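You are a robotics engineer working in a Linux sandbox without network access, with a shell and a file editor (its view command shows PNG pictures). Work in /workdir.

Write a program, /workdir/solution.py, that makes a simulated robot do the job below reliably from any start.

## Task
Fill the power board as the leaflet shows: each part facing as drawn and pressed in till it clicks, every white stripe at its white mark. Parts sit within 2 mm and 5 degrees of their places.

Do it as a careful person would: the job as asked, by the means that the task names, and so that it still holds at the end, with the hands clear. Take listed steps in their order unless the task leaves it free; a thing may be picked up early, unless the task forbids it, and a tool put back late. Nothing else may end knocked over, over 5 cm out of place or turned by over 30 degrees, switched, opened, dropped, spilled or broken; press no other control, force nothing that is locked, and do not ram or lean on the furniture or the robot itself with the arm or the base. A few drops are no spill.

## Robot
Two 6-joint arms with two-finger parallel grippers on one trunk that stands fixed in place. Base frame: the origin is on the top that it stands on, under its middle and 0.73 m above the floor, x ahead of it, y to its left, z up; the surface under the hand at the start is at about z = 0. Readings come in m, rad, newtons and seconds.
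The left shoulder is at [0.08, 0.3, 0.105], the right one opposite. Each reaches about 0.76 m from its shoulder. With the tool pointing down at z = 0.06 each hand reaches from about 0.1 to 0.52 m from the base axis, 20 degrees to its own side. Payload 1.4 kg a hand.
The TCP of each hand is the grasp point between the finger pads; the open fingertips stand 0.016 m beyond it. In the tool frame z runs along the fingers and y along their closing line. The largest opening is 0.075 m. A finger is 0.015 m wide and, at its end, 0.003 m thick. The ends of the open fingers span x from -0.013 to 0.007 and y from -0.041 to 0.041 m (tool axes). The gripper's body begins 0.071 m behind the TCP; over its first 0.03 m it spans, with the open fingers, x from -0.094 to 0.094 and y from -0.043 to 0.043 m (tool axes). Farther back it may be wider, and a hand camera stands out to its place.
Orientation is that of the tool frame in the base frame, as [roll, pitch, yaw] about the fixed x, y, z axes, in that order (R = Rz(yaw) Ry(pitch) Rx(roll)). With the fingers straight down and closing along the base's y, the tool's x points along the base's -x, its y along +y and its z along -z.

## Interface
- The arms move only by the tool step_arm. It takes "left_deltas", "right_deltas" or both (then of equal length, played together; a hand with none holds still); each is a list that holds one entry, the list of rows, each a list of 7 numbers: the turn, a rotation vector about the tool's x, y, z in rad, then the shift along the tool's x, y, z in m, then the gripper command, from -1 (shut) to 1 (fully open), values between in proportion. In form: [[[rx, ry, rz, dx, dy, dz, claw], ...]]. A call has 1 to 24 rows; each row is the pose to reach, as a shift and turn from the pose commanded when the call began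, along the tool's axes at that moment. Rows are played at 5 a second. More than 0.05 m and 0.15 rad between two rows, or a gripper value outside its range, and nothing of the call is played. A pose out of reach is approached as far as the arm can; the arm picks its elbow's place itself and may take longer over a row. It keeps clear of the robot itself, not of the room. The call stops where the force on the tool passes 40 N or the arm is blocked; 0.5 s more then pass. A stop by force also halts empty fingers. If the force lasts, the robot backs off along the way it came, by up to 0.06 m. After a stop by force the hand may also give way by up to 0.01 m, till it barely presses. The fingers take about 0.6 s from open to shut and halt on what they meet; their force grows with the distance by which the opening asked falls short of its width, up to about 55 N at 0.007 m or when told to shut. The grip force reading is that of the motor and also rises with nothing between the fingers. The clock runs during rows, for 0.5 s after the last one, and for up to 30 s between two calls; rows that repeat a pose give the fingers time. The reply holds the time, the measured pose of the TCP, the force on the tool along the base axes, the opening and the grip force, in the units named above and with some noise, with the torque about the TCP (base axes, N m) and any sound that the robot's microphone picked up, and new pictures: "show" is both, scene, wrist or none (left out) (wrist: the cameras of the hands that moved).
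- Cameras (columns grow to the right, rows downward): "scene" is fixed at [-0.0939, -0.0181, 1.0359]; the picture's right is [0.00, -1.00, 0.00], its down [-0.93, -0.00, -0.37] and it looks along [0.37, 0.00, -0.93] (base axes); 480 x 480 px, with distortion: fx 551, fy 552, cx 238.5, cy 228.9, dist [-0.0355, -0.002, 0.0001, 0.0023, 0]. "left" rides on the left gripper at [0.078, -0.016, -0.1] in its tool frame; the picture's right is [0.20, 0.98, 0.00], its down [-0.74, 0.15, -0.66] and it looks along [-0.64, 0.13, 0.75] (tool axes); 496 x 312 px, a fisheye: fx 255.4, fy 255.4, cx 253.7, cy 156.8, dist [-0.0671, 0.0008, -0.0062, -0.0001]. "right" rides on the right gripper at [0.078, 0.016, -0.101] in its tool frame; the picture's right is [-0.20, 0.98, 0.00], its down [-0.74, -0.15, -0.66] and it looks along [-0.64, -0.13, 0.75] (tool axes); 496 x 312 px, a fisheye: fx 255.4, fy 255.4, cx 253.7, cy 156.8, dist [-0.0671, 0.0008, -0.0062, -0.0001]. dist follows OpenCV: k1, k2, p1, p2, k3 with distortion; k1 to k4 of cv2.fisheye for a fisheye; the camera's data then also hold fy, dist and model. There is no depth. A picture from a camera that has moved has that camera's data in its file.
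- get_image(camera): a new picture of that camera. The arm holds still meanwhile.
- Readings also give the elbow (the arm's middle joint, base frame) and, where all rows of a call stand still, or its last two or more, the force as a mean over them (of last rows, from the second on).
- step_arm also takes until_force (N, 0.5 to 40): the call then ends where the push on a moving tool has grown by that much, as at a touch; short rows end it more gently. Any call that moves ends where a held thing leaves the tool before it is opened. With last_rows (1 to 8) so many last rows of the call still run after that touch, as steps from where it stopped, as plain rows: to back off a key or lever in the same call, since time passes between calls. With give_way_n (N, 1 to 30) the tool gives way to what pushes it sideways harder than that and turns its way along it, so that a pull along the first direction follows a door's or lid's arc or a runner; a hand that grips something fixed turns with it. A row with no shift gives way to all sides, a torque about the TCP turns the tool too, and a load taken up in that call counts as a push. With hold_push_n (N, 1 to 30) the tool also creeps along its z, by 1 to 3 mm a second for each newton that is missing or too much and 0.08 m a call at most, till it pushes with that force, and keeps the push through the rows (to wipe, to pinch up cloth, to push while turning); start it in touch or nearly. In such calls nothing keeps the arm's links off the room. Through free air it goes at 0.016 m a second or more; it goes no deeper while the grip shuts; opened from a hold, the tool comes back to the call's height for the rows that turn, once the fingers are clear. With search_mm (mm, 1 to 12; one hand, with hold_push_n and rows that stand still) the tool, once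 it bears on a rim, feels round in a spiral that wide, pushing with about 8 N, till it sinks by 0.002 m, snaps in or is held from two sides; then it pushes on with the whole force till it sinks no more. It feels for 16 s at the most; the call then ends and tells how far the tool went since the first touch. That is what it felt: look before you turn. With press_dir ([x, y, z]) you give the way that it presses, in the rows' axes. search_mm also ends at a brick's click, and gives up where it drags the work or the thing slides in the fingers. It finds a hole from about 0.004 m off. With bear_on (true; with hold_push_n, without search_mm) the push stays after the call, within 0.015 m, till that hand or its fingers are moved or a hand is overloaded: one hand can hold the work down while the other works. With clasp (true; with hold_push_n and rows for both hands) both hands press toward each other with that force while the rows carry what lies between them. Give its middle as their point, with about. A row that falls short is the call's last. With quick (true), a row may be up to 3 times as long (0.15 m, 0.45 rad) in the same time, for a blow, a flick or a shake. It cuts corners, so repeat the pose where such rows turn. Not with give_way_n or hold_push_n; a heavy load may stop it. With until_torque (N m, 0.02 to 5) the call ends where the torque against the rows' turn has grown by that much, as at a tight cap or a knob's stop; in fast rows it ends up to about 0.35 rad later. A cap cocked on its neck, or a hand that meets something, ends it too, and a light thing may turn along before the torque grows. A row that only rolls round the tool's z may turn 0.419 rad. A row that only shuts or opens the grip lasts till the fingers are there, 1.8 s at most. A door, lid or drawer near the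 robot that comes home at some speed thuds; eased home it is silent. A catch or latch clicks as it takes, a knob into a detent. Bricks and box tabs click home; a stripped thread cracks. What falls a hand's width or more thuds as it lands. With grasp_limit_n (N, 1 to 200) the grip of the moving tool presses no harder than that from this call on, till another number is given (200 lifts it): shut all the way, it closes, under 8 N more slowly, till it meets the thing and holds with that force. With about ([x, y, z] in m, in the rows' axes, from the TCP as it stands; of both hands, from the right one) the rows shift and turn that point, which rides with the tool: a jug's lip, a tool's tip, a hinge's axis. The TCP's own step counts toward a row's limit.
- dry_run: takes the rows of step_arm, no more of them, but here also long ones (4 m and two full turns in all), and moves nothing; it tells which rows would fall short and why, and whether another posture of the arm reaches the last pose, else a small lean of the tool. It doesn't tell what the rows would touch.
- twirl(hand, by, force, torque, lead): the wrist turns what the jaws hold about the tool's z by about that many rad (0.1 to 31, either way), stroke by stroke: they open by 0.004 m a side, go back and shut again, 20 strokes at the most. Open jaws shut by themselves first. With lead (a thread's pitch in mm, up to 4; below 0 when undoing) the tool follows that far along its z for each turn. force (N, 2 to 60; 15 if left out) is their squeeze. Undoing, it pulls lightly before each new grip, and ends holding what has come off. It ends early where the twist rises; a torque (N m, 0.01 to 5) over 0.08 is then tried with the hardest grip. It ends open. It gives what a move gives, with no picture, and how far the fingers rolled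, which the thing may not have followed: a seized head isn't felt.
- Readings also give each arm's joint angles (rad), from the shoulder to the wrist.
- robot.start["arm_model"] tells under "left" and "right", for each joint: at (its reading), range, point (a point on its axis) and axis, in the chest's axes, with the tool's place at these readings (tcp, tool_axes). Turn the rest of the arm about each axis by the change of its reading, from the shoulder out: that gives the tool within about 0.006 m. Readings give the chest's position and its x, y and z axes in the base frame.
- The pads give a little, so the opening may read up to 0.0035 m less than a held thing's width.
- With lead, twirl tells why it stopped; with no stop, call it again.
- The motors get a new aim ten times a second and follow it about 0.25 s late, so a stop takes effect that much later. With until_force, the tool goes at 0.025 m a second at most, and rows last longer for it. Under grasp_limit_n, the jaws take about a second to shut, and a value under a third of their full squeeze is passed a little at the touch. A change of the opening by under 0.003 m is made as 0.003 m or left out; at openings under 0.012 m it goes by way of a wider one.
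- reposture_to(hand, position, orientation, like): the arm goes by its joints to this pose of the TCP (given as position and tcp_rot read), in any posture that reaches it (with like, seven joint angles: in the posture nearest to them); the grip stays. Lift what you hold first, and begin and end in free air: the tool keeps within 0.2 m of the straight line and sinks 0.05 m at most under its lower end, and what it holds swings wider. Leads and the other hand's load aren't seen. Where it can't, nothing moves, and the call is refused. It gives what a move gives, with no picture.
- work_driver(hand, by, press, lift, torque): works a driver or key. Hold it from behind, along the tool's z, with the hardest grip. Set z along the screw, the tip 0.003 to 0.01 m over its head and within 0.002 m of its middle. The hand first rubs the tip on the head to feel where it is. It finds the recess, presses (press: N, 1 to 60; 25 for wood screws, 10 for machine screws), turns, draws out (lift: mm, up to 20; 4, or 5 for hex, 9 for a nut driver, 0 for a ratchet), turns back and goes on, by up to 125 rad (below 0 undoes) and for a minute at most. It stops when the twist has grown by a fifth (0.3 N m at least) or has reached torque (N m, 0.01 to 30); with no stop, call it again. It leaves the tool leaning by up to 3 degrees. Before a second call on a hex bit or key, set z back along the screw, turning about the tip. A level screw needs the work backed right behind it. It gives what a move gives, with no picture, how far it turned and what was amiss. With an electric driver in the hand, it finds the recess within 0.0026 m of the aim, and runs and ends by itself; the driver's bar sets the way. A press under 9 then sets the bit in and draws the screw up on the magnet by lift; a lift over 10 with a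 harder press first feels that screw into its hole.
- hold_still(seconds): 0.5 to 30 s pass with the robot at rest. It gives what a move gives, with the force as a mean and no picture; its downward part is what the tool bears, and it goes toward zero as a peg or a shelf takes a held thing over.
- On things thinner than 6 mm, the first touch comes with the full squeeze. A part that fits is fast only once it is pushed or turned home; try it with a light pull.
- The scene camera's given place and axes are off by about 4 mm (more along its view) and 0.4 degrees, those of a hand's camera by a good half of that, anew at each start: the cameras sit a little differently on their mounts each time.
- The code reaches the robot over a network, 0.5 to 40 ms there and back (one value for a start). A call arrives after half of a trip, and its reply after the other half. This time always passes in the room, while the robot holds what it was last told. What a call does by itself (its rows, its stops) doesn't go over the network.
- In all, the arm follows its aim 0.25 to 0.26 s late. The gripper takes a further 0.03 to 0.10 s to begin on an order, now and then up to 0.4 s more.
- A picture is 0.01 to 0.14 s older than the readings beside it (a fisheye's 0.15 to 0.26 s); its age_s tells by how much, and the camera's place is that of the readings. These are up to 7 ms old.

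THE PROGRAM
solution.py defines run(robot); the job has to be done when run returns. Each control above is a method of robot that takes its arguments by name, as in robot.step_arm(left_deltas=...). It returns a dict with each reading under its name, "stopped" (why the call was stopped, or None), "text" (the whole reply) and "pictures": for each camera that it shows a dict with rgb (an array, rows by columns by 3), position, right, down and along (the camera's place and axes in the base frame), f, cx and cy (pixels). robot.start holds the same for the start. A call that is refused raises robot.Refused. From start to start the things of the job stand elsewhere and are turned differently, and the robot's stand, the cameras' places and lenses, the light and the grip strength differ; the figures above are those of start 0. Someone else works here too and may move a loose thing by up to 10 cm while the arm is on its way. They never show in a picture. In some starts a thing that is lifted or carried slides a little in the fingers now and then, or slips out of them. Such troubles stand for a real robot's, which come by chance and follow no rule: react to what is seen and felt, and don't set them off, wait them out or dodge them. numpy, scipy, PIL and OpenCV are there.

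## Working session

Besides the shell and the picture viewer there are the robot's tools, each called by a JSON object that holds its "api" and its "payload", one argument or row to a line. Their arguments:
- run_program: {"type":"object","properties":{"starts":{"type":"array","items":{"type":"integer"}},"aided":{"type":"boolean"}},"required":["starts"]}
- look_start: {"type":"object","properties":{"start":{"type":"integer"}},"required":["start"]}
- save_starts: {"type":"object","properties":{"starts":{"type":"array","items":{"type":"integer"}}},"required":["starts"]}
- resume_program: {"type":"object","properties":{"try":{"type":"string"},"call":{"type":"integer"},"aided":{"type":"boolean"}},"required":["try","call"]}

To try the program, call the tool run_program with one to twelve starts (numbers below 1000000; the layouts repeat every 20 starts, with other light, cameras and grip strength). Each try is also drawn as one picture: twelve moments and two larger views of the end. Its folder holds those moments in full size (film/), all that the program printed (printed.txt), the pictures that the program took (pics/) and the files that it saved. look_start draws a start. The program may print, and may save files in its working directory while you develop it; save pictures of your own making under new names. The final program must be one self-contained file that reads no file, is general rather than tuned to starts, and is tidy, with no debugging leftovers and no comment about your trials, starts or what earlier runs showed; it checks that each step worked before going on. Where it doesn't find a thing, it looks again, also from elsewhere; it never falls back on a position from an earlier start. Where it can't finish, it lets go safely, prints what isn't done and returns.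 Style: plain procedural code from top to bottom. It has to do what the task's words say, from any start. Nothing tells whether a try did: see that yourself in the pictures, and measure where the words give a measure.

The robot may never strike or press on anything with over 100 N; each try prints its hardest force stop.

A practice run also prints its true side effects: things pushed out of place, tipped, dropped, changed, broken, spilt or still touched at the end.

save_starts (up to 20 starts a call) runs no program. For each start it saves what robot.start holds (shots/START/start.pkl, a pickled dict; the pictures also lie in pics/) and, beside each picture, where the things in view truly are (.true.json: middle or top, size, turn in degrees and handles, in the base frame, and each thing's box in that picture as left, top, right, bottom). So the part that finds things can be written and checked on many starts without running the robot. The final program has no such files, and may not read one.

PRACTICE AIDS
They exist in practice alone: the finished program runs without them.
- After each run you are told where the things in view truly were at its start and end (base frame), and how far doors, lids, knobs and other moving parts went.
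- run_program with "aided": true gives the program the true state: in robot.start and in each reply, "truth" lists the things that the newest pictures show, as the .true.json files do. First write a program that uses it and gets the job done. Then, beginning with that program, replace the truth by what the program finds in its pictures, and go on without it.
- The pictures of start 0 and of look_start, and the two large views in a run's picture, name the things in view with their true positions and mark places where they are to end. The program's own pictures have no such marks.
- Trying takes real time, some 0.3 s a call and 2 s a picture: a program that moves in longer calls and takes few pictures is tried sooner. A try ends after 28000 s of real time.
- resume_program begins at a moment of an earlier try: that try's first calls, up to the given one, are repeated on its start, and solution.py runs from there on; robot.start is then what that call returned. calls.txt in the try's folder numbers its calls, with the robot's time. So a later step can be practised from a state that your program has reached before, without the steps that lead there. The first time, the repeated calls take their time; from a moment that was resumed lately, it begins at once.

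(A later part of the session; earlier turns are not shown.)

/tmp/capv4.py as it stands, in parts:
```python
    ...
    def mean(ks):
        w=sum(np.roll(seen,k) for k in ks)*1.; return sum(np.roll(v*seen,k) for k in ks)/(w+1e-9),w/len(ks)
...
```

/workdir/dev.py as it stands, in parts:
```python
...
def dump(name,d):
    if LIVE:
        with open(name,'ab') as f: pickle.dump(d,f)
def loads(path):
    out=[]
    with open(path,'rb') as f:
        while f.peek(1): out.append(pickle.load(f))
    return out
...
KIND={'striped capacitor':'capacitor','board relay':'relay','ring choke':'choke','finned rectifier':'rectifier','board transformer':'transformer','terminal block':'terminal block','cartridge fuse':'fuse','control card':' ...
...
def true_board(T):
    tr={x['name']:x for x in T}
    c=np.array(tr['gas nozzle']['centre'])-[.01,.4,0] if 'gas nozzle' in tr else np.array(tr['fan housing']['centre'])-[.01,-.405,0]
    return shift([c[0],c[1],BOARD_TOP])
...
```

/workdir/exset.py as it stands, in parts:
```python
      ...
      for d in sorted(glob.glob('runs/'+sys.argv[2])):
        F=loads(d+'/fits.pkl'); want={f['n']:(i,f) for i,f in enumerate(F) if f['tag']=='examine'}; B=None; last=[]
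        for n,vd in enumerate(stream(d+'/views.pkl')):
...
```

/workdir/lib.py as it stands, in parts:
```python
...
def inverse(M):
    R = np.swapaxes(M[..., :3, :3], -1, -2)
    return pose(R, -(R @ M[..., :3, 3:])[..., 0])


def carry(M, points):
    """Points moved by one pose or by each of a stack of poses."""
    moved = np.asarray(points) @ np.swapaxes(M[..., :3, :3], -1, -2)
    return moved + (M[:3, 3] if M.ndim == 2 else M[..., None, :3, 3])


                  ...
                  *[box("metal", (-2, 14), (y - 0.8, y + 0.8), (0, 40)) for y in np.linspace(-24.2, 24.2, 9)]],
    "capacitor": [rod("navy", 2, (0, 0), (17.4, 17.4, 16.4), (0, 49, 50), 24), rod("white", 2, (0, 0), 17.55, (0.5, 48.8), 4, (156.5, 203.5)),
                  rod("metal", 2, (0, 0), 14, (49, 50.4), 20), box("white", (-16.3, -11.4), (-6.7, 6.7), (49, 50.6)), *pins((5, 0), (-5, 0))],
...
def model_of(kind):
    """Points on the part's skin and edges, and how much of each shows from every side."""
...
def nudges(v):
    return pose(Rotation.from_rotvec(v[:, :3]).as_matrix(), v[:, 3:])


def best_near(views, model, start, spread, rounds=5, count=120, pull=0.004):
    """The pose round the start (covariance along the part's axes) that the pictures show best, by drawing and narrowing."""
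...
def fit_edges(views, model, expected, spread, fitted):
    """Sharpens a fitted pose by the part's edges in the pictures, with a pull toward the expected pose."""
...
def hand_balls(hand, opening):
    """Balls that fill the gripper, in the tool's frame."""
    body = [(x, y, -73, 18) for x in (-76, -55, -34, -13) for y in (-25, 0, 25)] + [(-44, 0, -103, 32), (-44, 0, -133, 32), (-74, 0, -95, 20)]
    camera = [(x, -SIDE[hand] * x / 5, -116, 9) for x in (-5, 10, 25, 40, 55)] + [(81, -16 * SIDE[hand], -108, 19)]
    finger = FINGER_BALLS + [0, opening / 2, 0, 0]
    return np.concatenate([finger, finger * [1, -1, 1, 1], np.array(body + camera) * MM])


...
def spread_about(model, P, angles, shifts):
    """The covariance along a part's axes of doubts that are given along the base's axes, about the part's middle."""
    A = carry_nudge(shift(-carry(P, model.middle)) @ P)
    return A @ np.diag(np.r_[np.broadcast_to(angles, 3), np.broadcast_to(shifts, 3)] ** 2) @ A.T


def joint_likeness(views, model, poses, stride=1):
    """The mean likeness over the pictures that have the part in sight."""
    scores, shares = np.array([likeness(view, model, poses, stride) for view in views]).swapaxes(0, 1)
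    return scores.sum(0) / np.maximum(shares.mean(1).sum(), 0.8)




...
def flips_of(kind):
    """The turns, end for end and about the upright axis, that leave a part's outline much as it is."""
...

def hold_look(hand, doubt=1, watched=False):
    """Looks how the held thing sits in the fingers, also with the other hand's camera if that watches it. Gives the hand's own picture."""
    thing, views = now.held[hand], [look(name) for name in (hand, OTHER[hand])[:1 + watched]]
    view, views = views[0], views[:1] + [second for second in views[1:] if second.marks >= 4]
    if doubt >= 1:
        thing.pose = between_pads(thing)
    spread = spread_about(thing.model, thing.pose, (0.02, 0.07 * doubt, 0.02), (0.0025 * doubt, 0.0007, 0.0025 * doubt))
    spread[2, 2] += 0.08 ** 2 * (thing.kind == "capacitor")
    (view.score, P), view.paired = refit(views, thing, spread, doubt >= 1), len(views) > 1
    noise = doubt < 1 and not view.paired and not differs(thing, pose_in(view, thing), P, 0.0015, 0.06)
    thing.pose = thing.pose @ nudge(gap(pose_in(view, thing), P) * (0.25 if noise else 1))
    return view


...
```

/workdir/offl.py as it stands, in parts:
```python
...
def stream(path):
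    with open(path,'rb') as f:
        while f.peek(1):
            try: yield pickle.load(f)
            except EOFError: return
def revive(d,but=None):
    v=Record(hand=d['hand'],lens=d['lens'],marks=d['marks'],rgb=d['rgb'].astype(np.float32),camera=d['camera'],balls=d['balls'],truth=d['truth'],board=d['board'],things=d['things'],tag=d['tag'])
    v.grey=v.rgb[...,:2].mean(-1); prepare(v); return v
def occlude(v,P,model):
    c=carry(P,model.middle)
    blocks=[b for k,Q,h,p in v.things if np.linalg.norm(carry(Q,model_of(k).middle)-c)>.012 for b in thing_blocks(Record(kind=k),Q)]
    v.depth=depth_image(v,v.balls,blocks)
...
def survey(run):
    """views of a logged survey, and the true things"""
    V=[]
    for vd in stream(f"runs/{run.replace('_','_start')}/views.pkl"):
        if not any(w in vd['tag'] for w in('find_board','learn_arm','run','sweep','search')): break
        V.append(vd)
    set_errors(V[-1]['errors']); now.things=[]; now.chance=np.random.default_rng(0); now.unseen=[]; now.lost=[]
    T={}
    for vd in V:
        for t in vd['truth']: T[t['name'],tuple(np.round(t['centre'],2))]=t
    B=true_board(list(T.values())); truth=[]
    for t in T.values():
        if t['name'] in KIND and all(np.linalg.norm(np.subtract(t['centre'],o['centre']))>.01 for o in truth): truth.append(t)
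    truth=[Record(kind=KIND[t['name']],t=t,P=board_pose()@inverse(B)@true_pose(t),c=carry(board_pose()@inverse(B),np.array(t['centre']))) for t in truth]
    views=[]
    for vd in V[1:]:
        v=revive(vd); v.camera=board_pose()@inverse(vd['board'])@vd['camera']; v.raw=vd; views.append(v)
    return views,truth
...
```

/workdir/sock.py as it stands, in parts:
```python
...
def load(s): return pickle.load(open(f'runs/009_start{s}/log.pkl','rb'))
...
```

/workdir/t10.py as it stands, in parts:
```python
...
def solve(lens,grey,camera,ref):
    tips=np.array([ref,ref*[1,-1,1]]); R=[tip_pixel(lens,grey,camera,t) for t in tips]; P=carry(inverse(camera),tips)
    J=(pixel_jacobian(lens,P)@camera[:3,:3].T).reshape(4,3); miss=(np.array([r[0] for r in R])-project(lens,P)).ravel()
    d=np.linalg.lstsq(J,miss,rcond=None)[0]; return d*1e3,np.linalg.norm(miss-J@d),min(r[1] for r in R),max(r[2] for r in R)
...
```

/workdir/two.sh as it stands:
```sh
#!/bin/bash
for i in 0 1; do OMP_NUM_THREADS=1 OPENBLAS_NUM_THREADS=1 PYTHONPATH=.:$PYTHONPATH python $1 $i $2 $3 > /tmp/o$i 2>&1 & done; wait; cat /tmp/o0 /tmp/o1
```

```bash
cd /workdir; cat > /tmp/wide.py <<'EOF'
from offl import *
import sys,glob
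def err(P,m,k,t,Fm):
    d=np.linalg.norm(carry(Fm,np.array(t['centre']))-carry(P,m.middle)); Q=P@(flips_of(k) if k!='capacitor' else flips_of(k)[[0,36]])
    tilt=abs(np.arccos(Q[:,2,2].clip(-1,1))-np.radians(t['tilt']))
    yaw=abs((np.arctan2(-Q[:,1,1],-Q[:,0,1])-np.radians(t['yaw'])+np.pi/2)%np.pi-np.pi/2)*np.hypot(Q[:,0,1],Q[:,1,1])
    return d*1000,np.degrees((tilt if k=='capacitor' else yaw if k=='fuse' else np.hypot(tilt,yaw)).min())
out=[]
for d in sorted(glob.glob('runs/02[246]_start*'))[int(sys.argv[1])::2]:
    F=loads(d+'/fits.pkl'); want={f['n']:(i,f) for i,f in enumerate(F) if f['tag'].startswith('hold_look') and f['score']<.7 and f['n']==f['n2'] and 'seek' not in f['tag'] and 'press' not in f['tag']}; B=None
    for n,vd in enumerate(stream(d+'/views.pkl')):
        if B is None:
            try: B=true_board(vd['truth'])
            except KeyError: pass
        if n not in want: continue
        i,f=want[n]; k=f['kind']; m=model_of(k); Fm=vd['board']@inverse(B); c=carry(f['P'],m.middle); now.chance=np.random.default_rng(i)
        ts=[t for t in vd['truth'] if KIND.get(t['name'])==k]
        if not ts: continue
        t=min(ts,key=lambda t:np.linalg.norm(carry(Fm,np.array(t['centre']))-c)); v=revive(vd); occlude(v,f['start'],m)
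        S=spread_about(m,inverse(vd['tool'])@f['P'],(.1,.25,.1),(.006,.001,.006)); t0=time.process_time()
        starts=f['P']@nudges(now.chance.normal(size=(1500,6))@np.linalg.cholesky(S).T); starts=starts[np.argsort(-joint_likeness([v],m,starts,2))[:6]]
        found=np.array([best_near([v],m,P,S/4,5,100) for P in starts]); P=found[joint_likeness([v],m,found).argmax()]; P=fit_edges([v],m,P,S/4,P)
        s0,s1=joint_likeness([v],m,f['P'][None])[0],joint_likeness([v],m,P[None])[0]
        out.append((d[5:].replace('start',''),i,k[:4],s0,s1,*err(f['P'],m,k,t,Fm),*err(P,m,k,t,Fm),time.process_time()-t0))
pickle.dump(out,open(f'/tmp/wide{sys.argv[1]}.pkl','wb'))
EOF
time ./two.sh /tmp/wide.py; python - <<'EOF'
import pickle,numpy as np
R=[r for i in (0,1) for r in pickle.load(open(f'/tmp/wide{i}.pkl','rb'))]; print(len(R),np.mean([r[-1] for r in R]))
for r in sorted(R,key=lambda r:r[3]-r[4])[:48]: print(*r[:3],f"{r[3]:.2f}->{r[4]:.2f}  {r[5]:.0f}/{r[6]:.0f} -> {r[7]:.0f}/{r[8]:.0f}", 'WORSE' if r[7]+r[8]/3>r[5]+r[6]/3+1 else '')
EOF
```

```text
329 0.22269344504559277
026_92 92 cont 0.16->0.92  5/17 -> 1/0 
026_92 93 cont 0.10->0.85  4/17 -> 1/1 
026_92 91 cont 0.46->1.17  1/11 -> 1/0 
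026_92 87 cont 0.60->1.16  4/1 -> 7/3 WORSE
022_14 120 chok 0.42->0.94  3/1 -> 2/7 
024_40 59 term 0.32->0.75  3/1 -> 16/28 WORSE
024_25 123 rect 0.47->0.90  1/1 -> 7/5 WORSE
022_17 192 capa 0.40->0.82  9/6 -> 24/27 WORSE
026_87 51 term 0.28->0.68  3/0 -> 21/37 WORSE
024_25 122 rect 0.42->0.81  3/1 -> 7/4 WORSE
026_92 50 term 0.55->0.93  1/1 -> 8/35 WORSE
026_88 164 capa 0.38->0.74  2/1 -> 10/39 WORSE
022_75 54 rela 0.26->0.62  18/12 -> 17/35 WORSE
026_90 117 rect 0.38->0.74  7/13 -> 9/16 WORSE
024_37 129 capa 0.48->0.84  3/1 -> 9/40 WORSE
022_14 82 chok 0.70->1.03  4/0 -> 2/20 WORSE
024_25 135 rect 0.31->0.64  4/4 -> 11/34 WORSE
024_37 51 term 0.54->0.85  3/1 -> 9/32 WORSE
026_90 116 rect 0.35->0.66  10/23 -> 1/2 
024_37 52 term 0.60->0.91  2/1 -> 8/25 WORSE
026_92 95 cont 0.22->0.52  4/9 -> 16/5 WORSE
026_90 113 rect 0.38->0.67  10/28 -> 0/1 
026_94 110 capa 0.43->0.72  2/0 -> 10/42 WORSE
026_88 91 term 0.48->0.77  1/0 -> 4/12 WORSE
022_19 113 capa 0.66->0.94  8/7 -> 20/24 WORSE
026_86 26 rela 0.46->0.73  4/0 -> 19/35 WORSE
022_19 114 capa 0.61->0.86  7/12 -> 11/22 WORSE
022_11 53 rela 0.63->0.87  1/8 -> 3/8 WORSE
024_37 130 capa 0.50->0.74  5/2 -> 11/31 WORSE
026_94 52 term 0.40->0.63  3/1 -> 11/42 WORSE
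022_14 134 tran 0.53->0.76  3/1 -> 4/8 WORSE
024_41 40 rela 0.65->0.86  3/2 -> 8/41 WORSE
026_90 83 tran 0.22->0.43  8/4 -> 3/4 
022_11 50 rela 0.62->0.83  2/9 -> 3/1 
022_11 79 term 0.49->0.70  4/1 -> 2/11 WORSE
024_51 116 chok 0.59->0.79  2/5 -> 3/26 WORSE
026_86 27 rela 0.21->0.41  5/2 -> 11/15 WORSE
022_75 57 rela 0.48->0.68  20/7 -> 22/18 WORSE
024_51 129 tran 0.05->0.24  2/1 -> 4/11 WORSE
022_13 87 tran 0.43->0.63  2/2 -> 2/6 WORSE
022_63 49 rela 0.54->0.73  2/1 -> 11/38 WORSE
024_75 26 rela 0.53->0.71  2/1 -> 10/26 WORSE
022_75 50 rela 0.15->0.33  1/8 -> 2/2 
026_88 107 chok 0.65->0.83  2/3 -> 2/4 
022_19 51 term 0.68->0.86  2/0 -> 18/42 WORSE
026_87 132 capa 0.49->0.66  2/1 -> 11/8 WORSE
022_17 69 term 0.44->0.61  3/2 -> 13/40 WORSE
024_34 167 capa 0.53->0.70  2/1 -> 9/11 WORSE
real	0m59.109s
user	1m35.906s
sys	0m4.158s
```

```bash
cd /workdir; sed -i "s/time.process_time()-t0))/*likeness(v,m,f['P'][None])[1],*likeness(v,m,P[None])[1],time.process_time()-t0))/" /tmp/wide.py; ./two.sh /tmp/wide.py; python - <<'EOF'
import pickle,numpy as np
R=[r for i in (0,1) for r in pickle.load(open(f'/tmp/wide{i}.pkl','rb'))]
n=lambda s,h:s*max(h,.8)/max(h,.1)
for r in sorted(R,key=lambda r:n(r[3],r[9])-n(r[4],r[10]))[:28]: print(*r[:3],f"{r[3]:.2f}->{r[4]:.2f} share {r[9]:.2f}->{r[10]:.2f} norm {n(r[3],r[9]):.2f}->{n(r[4],r[10]):.2f}  {r[5]:.0f}/{r[6]:.0f} -> {r[7]:.0f}/{r[8]:.0f}", 'WORSE' if r[7]+r[8]/3>r[5]+r[6]/3+1 else '')
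print([(r[0],r[1],r[2],round(r[5]),round(r[6]),round(n(r[3],r[9]),2),round(n(r[4],r[10]),2),round(r[7]),round(r[8])) for r in R if r[5]>7 or r[6]>12])
EOF
```

```text
026_92 92 cont 0.16->0.92 share 0.98->1.00 norm 0.16->0.92  5/17 -> 1/0 
026_92 93 cont 0.10->0.85 share 0.98->0.99 norm 0.10->0.85  4/17 -> 1/1 
026_92 91 cont 0.46->1.17 share 0.99->0.99 norm 0.46->1.17  1/11 -> 1/0 
026_92 87 cont 0.60->1.16 share 0.97->1.00 norm 0.60->1.16  4/1 -> 7/3 WORSE
022_14 120 chok 0.42->0.94 share 0.91->0.78 norm 0.42->0.96  3/1 -> 2/7 
026_89 122 capa 0.40->0.53 share 0.60->0.41 norm 0.53->1.02  2/1 -> 14/17 WORSE
024_25 135 rect 0.31->0.64 share 0.86->0.65 norm 0.31->0.79  4/4 -> 11/34 WORSE
024_40 59 term 0.32->0.75 share 0.84->0.98 norm 0.32->0.75  3/1 -> 16/28 WORSE
024_25 123 rect 0.47->0.90 share 0.91->0.84 norm 0.47->0.90  1/1 -> 7/5 WORSE
022_17 192 capa 0.40->0.82 share 0.91->0.95 norm 0.40->0.82  9/6 -> 24/27 WORSE
026_87 51 term 0.28->0.68 share 0.90->1.00 norm 0.28->0.68  3/0 -> 21/37 WORSE
024_25 122 rect 0.42->0.81 share 0.91->0.88 norm 0.42->0.81  3/1 -> 7/4 WORSE
026_92 50 term 0.55->0.93 share 0.85->0.98 norm 0.55->0.93  1/1 -> 8/35 WORSE
026_88 164 capa 0.38->0.74 share 0.96->0.92 norm 0.38->0.74  2/1 -> 10/39 WORSE
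022_75 54 rela 0.26->0.62 share 0.88->0.94 norm 0.26->0.62  18/12 -> 17/35 WORSE
026_90 117 rect 0.38->0.74 share 0.90->0.98 norm 0.38->0.74  7/13 -> 9/16 WORSE
024_37 129 capa 0.48->0.84 share 0.95->0.98 norm 0.48->0.84  3/1 -> 9/40 WORSE
022_19 117 capa 0.00->0.04 share 0.02->0.02 norm 0.00->0.34  6/9 -> 11/8 WORSE
024_37 51 term 0.54->0.85 share 0.90->1.00 norm 0.54->0.85  3/1 -> 9/32 WORSE
026_90 116 rect 0.35->0.66 share 0.94->0.87 norm 0.35->0.66  10/23 -> 1/2 
024_37 52 term 0.60->0.91 share 0.90->1.00 norm 0.60->0.91  2/1 -> 8/25 WORSE
026_92 110 cont 0.69->0.84 share 0.90->0.68 norm 0.69->0.99  1/1 -> 8/14 WORSE
026_92 95 cont 0.22->0.52 share 0.97->0.94 norm 0.22->0.52  4/9 -> 16/5 WORSE
026_90 113 rect 0.38->0.67 share 0.91->0.87 norm 0.38->0.67  10/28 -> 0/1 
026_94 110 capa 0.43->0.72 share 0.94->1.00 norm 0.43->0.72  2/0 -> 10/42 WORSE
026_88 91 term 0.48->0.77 share 0.86->0.97 norm 0.48->0.77  1/0 -> 4/12 WORSE
022_19 113 capa 0.66->0.94 share 0.99->0.98 norm 0.66->0.94  8/7 -> 20/24 WORSE
026_86 26 rela 0.46->0.73 share 0.95->0.94 norm 0.46->0.73  4/0 -> 19/35 WORSE
[('022_19', 113, 'capa', 8, 7, np.float64(0.66), np.float64(0.94), 20, 24), ('022_19', 114, 'capa', 7, 12, np.float64(0.61), np.float64(0.86), 11, 22), ('026_92', 92, 'cont', 5, 17, np.float64(0.16), np.float64(0.92), 1, 0), ('026_92', 93, 'cont', 4, 17, np.float64(0.1), np.float64(0.85), 1, 1), ('022_17', 53, 'term', 11, 28, np.float64(0.65), np.float64(0.69), 11, 27), ('022_17', 56, 'term', 6, 27, np.float64(0.38), np.float64(0.59), 8, 4), ('022_17', 57, 'term', 3, 22, np.float64(0.24), np.float64(0.26), 4, 10), ('022_17', 60, 'term', 3, 13, np.float64(0.64), np.float64(0.64), 5, 8), ('022_17', 192, 'capa', 9, 6, np.float64(0.4), np.float64(0.82), 24, 27), ('022_62', 71, 'chok', 8, 1, np.float64(0.44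), np.float64(0.43), 8, 2), ('022_75', 54, 'rela', 18, 12, np.float64(0.26), np.float64(0.62), 17, 35), ('022_75', 57, 'rela', 20, 7, np.float64(0.48), np.float64(0.68), 22, 18), ('022_75', 58, 'rela', 19, 2, np.float64(0.42), np.float64(0.55), 26, 15), ('022_75', 75, 'term', 5, 82, np.float64(0.42), np.float64(0.39), 6, 56), ('022_75', 78, 'term', 6, 82, np.float64(0.39), np.float64(0.38), 7, 82), ('022_75', 83, 'term', 3, 65, np.float64(0.5), np.float64(0.6), 3, 50), ('022_75', 86, 'term', 10, 65, np.float64(0.48), np.float64(0.45), 11, 44), ('024_41', 80, 'chok', 8, 2, np.float64(0.59), np.float64(0.75), 8, 27), ('024_41', 150, 'rect', 23, 22, np.float64(0.44), np.float64(0.59), 32, 18), ('024_41', 151, 'rect', 19, 12, np.float64(0.38), np.float64(0.26), 13, 11), ('024_41', 153, 'rect', 19, 9, np.float64(0.53), np.float64(0.58), 15, 4), ('024_41', 156, 'rect', 20, 9, np.float64(0.55), np.float64(0.54), 15, 6), ('024_41', 157, 'rect', 16, 12, np.float64(0.68), np.float64(0.64), 18, 6), ('024_41', 160, 'rect', 15, 12, np.float64(0.69), np.float64(0.74), 26, 19), ('024_41', 164, 'rect', 10, 13, np.float64(0.6), np.float64(0.55), 6, 6), ('024_41', 165, 'rect', 10, 12, np.float64(0.57), np.float64(0.53), 2, 7), ('024_41', 168, 'rect', 11, 17, np.float64(0.56), np.float64(0.61), 15, 25), ('026_86', 41, 'rela', 11, 6, np.float64(0.69), np.float64(0.63), 11, 19), ('026_90', 82, 'tran', 8, 4, np.float64(0.36), np.float64(0.31), 1, 2), ('026_90', 83, 'tran', 8, 4, np.float64(0.22), np.float64(0.43), 3, 4), ('026_90', 113, 'rect', 10, 28, np.float64(0.38), np.float64(0.67), 0, 1), ('026_90', 116, 'rect', 10, 23, np.float64(0.35), np.float64(0.66), 1, 2), ('026_90', 117, 'rect', 7, 13, np.float64(0.38), np.float64(0.74), 9, 16)]
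```

```bash
cd /workdir; cat > /tmp/cw.py <<'EOF'
from offl import *
import sys,glob
exec(open('/tmp/wide.py').read().split('out=[]')[0])
for d in sorted(glob.glob('runs/02[246]_start*'))[int(sys.argv[1])::2]:
    F=loads(d+'/fits.pkl'); want={f['n']:(i,f) for i,f in enumerate(F) if f['tag'].startswith('hold_look') and f['kind']=='control card' and f['n']==f['n2'] and 'seek' not in f['tag'] and 'press' not in f['tag']}; B=None; row=[]
    for n,vd in enumerate(stream(d+'/views.pkl')):
        if B is None:
            try: B=true_board(vd['truth'])
            except KeyError: pass
        if n not in want: continue
        i,f=want[n]; k=f['kind']; m=model_of(k); Fm=vd['board']@inverse(B); now.chance=np.random.default_rng(i)
        T=inverse(vd['tool'])@f['start']; width=np.linalg.norm(vd['balls'][-len(hand_balls('left',0))*(2 if vd['hand']=='left' else 1)][:3]-vd['balls'][-len(hand_balls('left',0))*(2 if vd['hand']=='left' else 1)+len(FINGER_BALLS)][:3])
        ts=[t for t in vd['truth'] if KIND.get(t['name'])==k]
        if width<.038 or not ts: continue
        v=revive(vd); occlude(v,f['start'],m); t=ts[0]
        S=spread_about(m,T,(.07,.12,.07),(.003,.0007,.003)); e=f['start']
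        near,far=best_near([v],m,e,1.5*S,pull=.012),best_near([v],m,e,9*S,6); su=np.sqrt(gap(e,far)@np.linalg.solve(S,gap(e,far))); w=np.diff(joint_likeness([v],m,np.array([near,far])))[0]>.12+.035*su
        P=fit_edges([v],m,e,S*(9 if w else 1),far if w else near)
        row.append('#%d %.2f>%.2f %.0f/%.0f>%.0f/%.0f'%(i,f['score'],joint_likeness([v],m,P[None])[0],*err(f['P'],m,k,t,Fm),*err(P,m,k,t,Fm)))
    if row: print(d[5:],*row,sep=' | ')
EOF
./two.sh /tmp/cw.py
```

```text
022_start11 | #119 0.91>0.91 2/1>2/0 | #120 0.87>0.88 1/1>1/1 | #123 1.09>1.10 1/1>1/1 | #124 1.26>1.26 2/1>2/1
022_start14 | #201 1.06>1.06 1/0>1/0 | #202 1.06>1.06 1/1>1/1 | #205 1.07>1.08 3/0>3/1 | #206 1.04>1.14 1/0>1/1
022_start19 | #86 1.05>1.05 1/0>1/1 | #87 0.67>0.69 1/1>1/1 | #90 0.92>0.93 1/1>1/1 | #91 1.19>1.20 0/1>1/1
022_start63 | #96 0.76>0.76 1/0>2/0 | #97 0.45>0.45 0/1>0/1 | #100 0.61>0.62 1/0>1/0 | #101 1.01>1.03 1/0>1/0
024_start24 | #78 0.86>0.86 1/0>1/0 | #79 0.85>0.85 2/0>2/0 | #82 0.80>0.81 1/0>1/0 | #83 1.18>1.18 2/2>2/2
024_start34 | #120 1.05>1.05 1/1>1/1 | #121 0.72>0.72 1/1>1/1 | #124 1.11>1.09 5/1>5/2 | #125 0.99>1.15 3/1>3/1
024_start40 | #93 0.74>0.74 1/0>1/0 | #94 1.17>1.17 1/0>1/0 | #97 0.90>0.90 1/1>1/1 | #98 1.24>1.24 1/0>1/0 | #99 0.96>0.97 1/0>1/1
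024_start51 | #142 0.91>0.91 1/0>1/0 | #143 0.95>0.72 1/1>3/1 | #146 0.76>0.76 2/1>2/1 | #147 1.26>1.26 1/2>1/2
026_start85 | #94 1.13>1.13 1/1>1/0 | #95 1.10>1.10 1/1>1/1 | #98 0.74>0.75 1/1>1/1 | #99 1.21>1.21 1/2>1/2
026_start87 | #91 0.45>0.45 2/1>2/2 | #92 0.59>0.59 0/0>0/0 | #95 1.03>1.02 1/1>1/1 | #96 0.87>0.87 1/1>2/1
026_start89 | #96 1.08>1.09 1/1>1/1 | #97 0.85>0.85 1/1>1/1 | #100 0.51>0.51 1/1>1/1 | #101 1.22>1.22 1/1>1/1
026_start92 | #87 0.60>0.38 4/1>1/1 | #88 0.74>0.86 7/15>7/16 | #91 0.46>1.11 1/11>3/5 | #92 0.16>0.68 5/17>1/7 | #93 0.10>0.51 4/17>3/6 | #95 0.22>0.73 4/9>6/8 | #106 1.02>1.02 1/0>1/1 | #107 0.97>0.97 2/0>3/0 | #114 0.84>0.85 2/1>2/1
022_start13 | #100 0.95>0.96 2/1>2/1 | #101 1.14>1.15 2/0>2/0 | #104 1.05>1.06 1/1>1/1 | #105 1.28>1.32 2/1>2/1
022_start17 | #114 0.49>0.50 2/2>2/1 | #115 0.39>0.44 1/2>1/0 | #118 0.92>0.93 1/1>1/1 | #119 0.81>0.89 11/9>1/1 | #120 1.12>0.98 12/12>8/2 | #133 0.87>1.06 8/16>0/0
022_start62 | #94 0.80>0.81 2/1>2/1 | #95 0.88>0.90 1/1>2/0 | #98 1.09>1.10 2/1>2/1 | #99 1.21>1.23 1/0>1/0
022_start75 | #155 1.00>1.00 1/0>1/0 | #156 0.90>0.92 2/1>2/0 | #159 1.04>0.79 6/1>4/6 | #160 1.26>0.96 9/1>8/5 | #166 1.27>1.00 8/1>9/3 | #183 1.16>0.96 8/0>7/8 | #204 1.02>1.03 4/0>7/2
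024_start25 | #105 1.02>1.02 1/1>1/1 | #106 0.71>0.71 2/1>2/1 | #109 0.88>0.88 1/0>1/0 | #110 1.15>1.14 2/0>2/1 | #111 0.84>0.84 1/1>1/1
024_start37 | #87 0.43>0.42 1/0>1/1 | #88 0.31>0.31 1/1>1/1 | #91 1.01>1.01 1/1>1/1 | #92 0.96>0.96 2/1>3/1
024_start41 | #117 0.34>0.34 2/1>2/1 | #118 0.20>0.20 0/3>1/3 | #125 0.93>0.94 2/2>2/2 | #126 0.96>0.96 3/1>3/1
024_start75 | #93 1.02>0.93 1/3>3/3 | #94 1.01>1.02 1/1>1/1 | #97 0.94>0.94 3/2>3/2 | #98 1.24>1.24 2/2>2/2
026_start86 | #88 1.13>1.13 2/1>2/1 | #89 0.48>0.47 1/1>1/1 | #92 0.83>0.83 1/0>1/0 | #93 1.03>1.03 1/0>1/0 | #94 0.61>0.61 1/5>1/5
026_start88 | #126 0.90>0.90 1/0>1/1 | #127 0.84>0.84 1/0>1/1 | #130 0.85>0.86 1/0>1/0 | #131 0.92>0.91 1/1>1/1
026_start90 | #95 0.90>0.90 1/0>1/0 | #96 0.73>0.73 1/1>1/1 | #99 1.13>1.13 2/1>2/1 | #100 1.19>1.19 1/1>1/1
026_start94 | #81 1.08>1.08 1/0>1/1 | #82 0.71>0.71 0/0>0/0 | #85 1.00>1.18 3/1>6/3 | #86 0.94>0.94 2/1>2/2
```

```bash
cd /workdir; for s in 88 92 89 90; do grep -B9 'push/press.*blocked' runs/026_start$s/trace.txt | grep -e push -e pressed -e landed | cut -c1-200 | sed 's/push.press//; s/e\[[^]]*\]//'; echo; done
```

```text
 pressed [-0.8,3.7,2.5,-2.5] tilt [11,-1]
    1524.6    r p[397.8,-7.6,76.2]  f[-1.1,-2.0,17.7] w33.8
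    1525.9    r p[396.5,-8.1,74.0]  f[-0.2,-0.1,24.2] w33.8
    1527.2    r p[397.1,-8.4,73.7]  f[-1.1,0.2,25.0] w33.8
    1528.5    r p[396.3,-8.7,73.8]  f[1.1,-0.1,26.1] w33.8
    1529.9    r p[397.0,-8.9,74.0]  f[-1.7,-2.5,23.4] w33.8
    1531.2    r p[396.7,-8.9,71.3]  f[0.7,0.0,28.1] w33.8
    1532.5    r p[396.5,-9.0,68.2]  f[1.2,0.7,31.6] w33.8
    1533.8  stopped in row 4 (right hand): the arm was blocked; the commanded pose is now the measured one ['stops so far: 1','stopped in row 4 (right hand): the arm was blocked; the command


    627.5    l p[347.2,13.1,57.0]  f[-0.8,-0.1,14.9] w11.9
 pressed [-1.8,0.8,5.4,16.6] tilt [28,15]
    629.3    l p[346.9,12.8,55.9]  f[-1.2,1.7,18.7] w11.9
    630.6    l p[346.9,13.1,54.8]  f[-0.8,0.6,24.4] w11.9
    631.9    l p[346.0,13.7,52.2]  f[-2.9,1.8,27.7] w11.9
    633.2    l p[346.0,14.2,48.3]  f[0.7,-0.1,31.2] w11.9
    635.1  stopped in row 4 (left hand): the arm was blocked; the commanded pose is now the measured one ['stops so far: 1','stopped in row 4 (left hand): the arm was blocked; the commanded 

 pressed [-3.7,-3.5,3.3,19.8] tilt [-16,8]
    1241.2    l p[396.2,38.4,71.5]  f[0.8,-1.6,22.3] w33.8
    1242.5    l p[395.6,39.4,69.9]  f[-1.3,1.2,23.8] w33.8
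    1243.8    l p[395.8,39.1,69.9]  f[-2.0,2.7,23.9] w33.8
    1245.3    l p[395.8,40.0,69.9]  f[0.4,-0.3,26.4] w33.8
    1246.7    l p[395.8,40.0,69.5]  f[-1.8,2.0,23.6] w33.8
    1248.0    l p[394.8,39.6,65.5]  f[1.2,-2.2,28.8] w33.8
    1249.3    l p[394.6,40.0,64.7]  f[0.2,-0.5,32.1] w33.8
    1250.6  stopped in row 4 (left hand): the arm was blocked; the commanded pose is now the measured one ['stops so far: 1','stopped in row 4 (left hand): the arm was blocked; the commanded
```

```bash
cd /workdir; ls; wc -l src/*.py
```

```text
__pycache__
an1.py
ba.py
ba2.py
build.py
cal1.pkl
cal1.py
cal2.pkl
cal2.py
cal3.py
cal4.pkl
cam.py
carve.py
crops.py
dev.py
dev_old.py
drv.py
dry.py
dry2.py
ed.py
exp_insert.py
exset.py
exv.py
fake.py
fitdev.py
fits.pkl
fuses.py
fv.py
inerr.py
kin.py
lib.py
mfit.py
mosaic.png
nth.py
obs.pkl
obs.py
offl.py
ortho.py
pics
pk.py
plan1.py
plot.py
refits.py
rfv.py
runs
shots
show.py
sock.py
sol_stub.py
solution.py
src
start0
svy.py
t1.py
t10.py
t11.py
t12.py
t13.py
t14.py
t15.py
t16.py
t17.py
t2.py
t3.py
t4.py
t5.py
t6.py
t7.py
t8.py
t9.py
tr.sh
truth.py
two.sh
v
   214 src/00_head.py
   126 src/05_shapes.py
   172 src/10_board.py
   167 src/15_sight.py
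   147 src/20_calib.py
   161 src/25_room.py
   232 src/30_motion.py
    71 src/40_things.py
   199 src/45_looking.py
   205 src/47_finding.py
   335 src/50_grasps.py
   345 src/60_handling.py
   154 src/70_job.py
  2528 total
```

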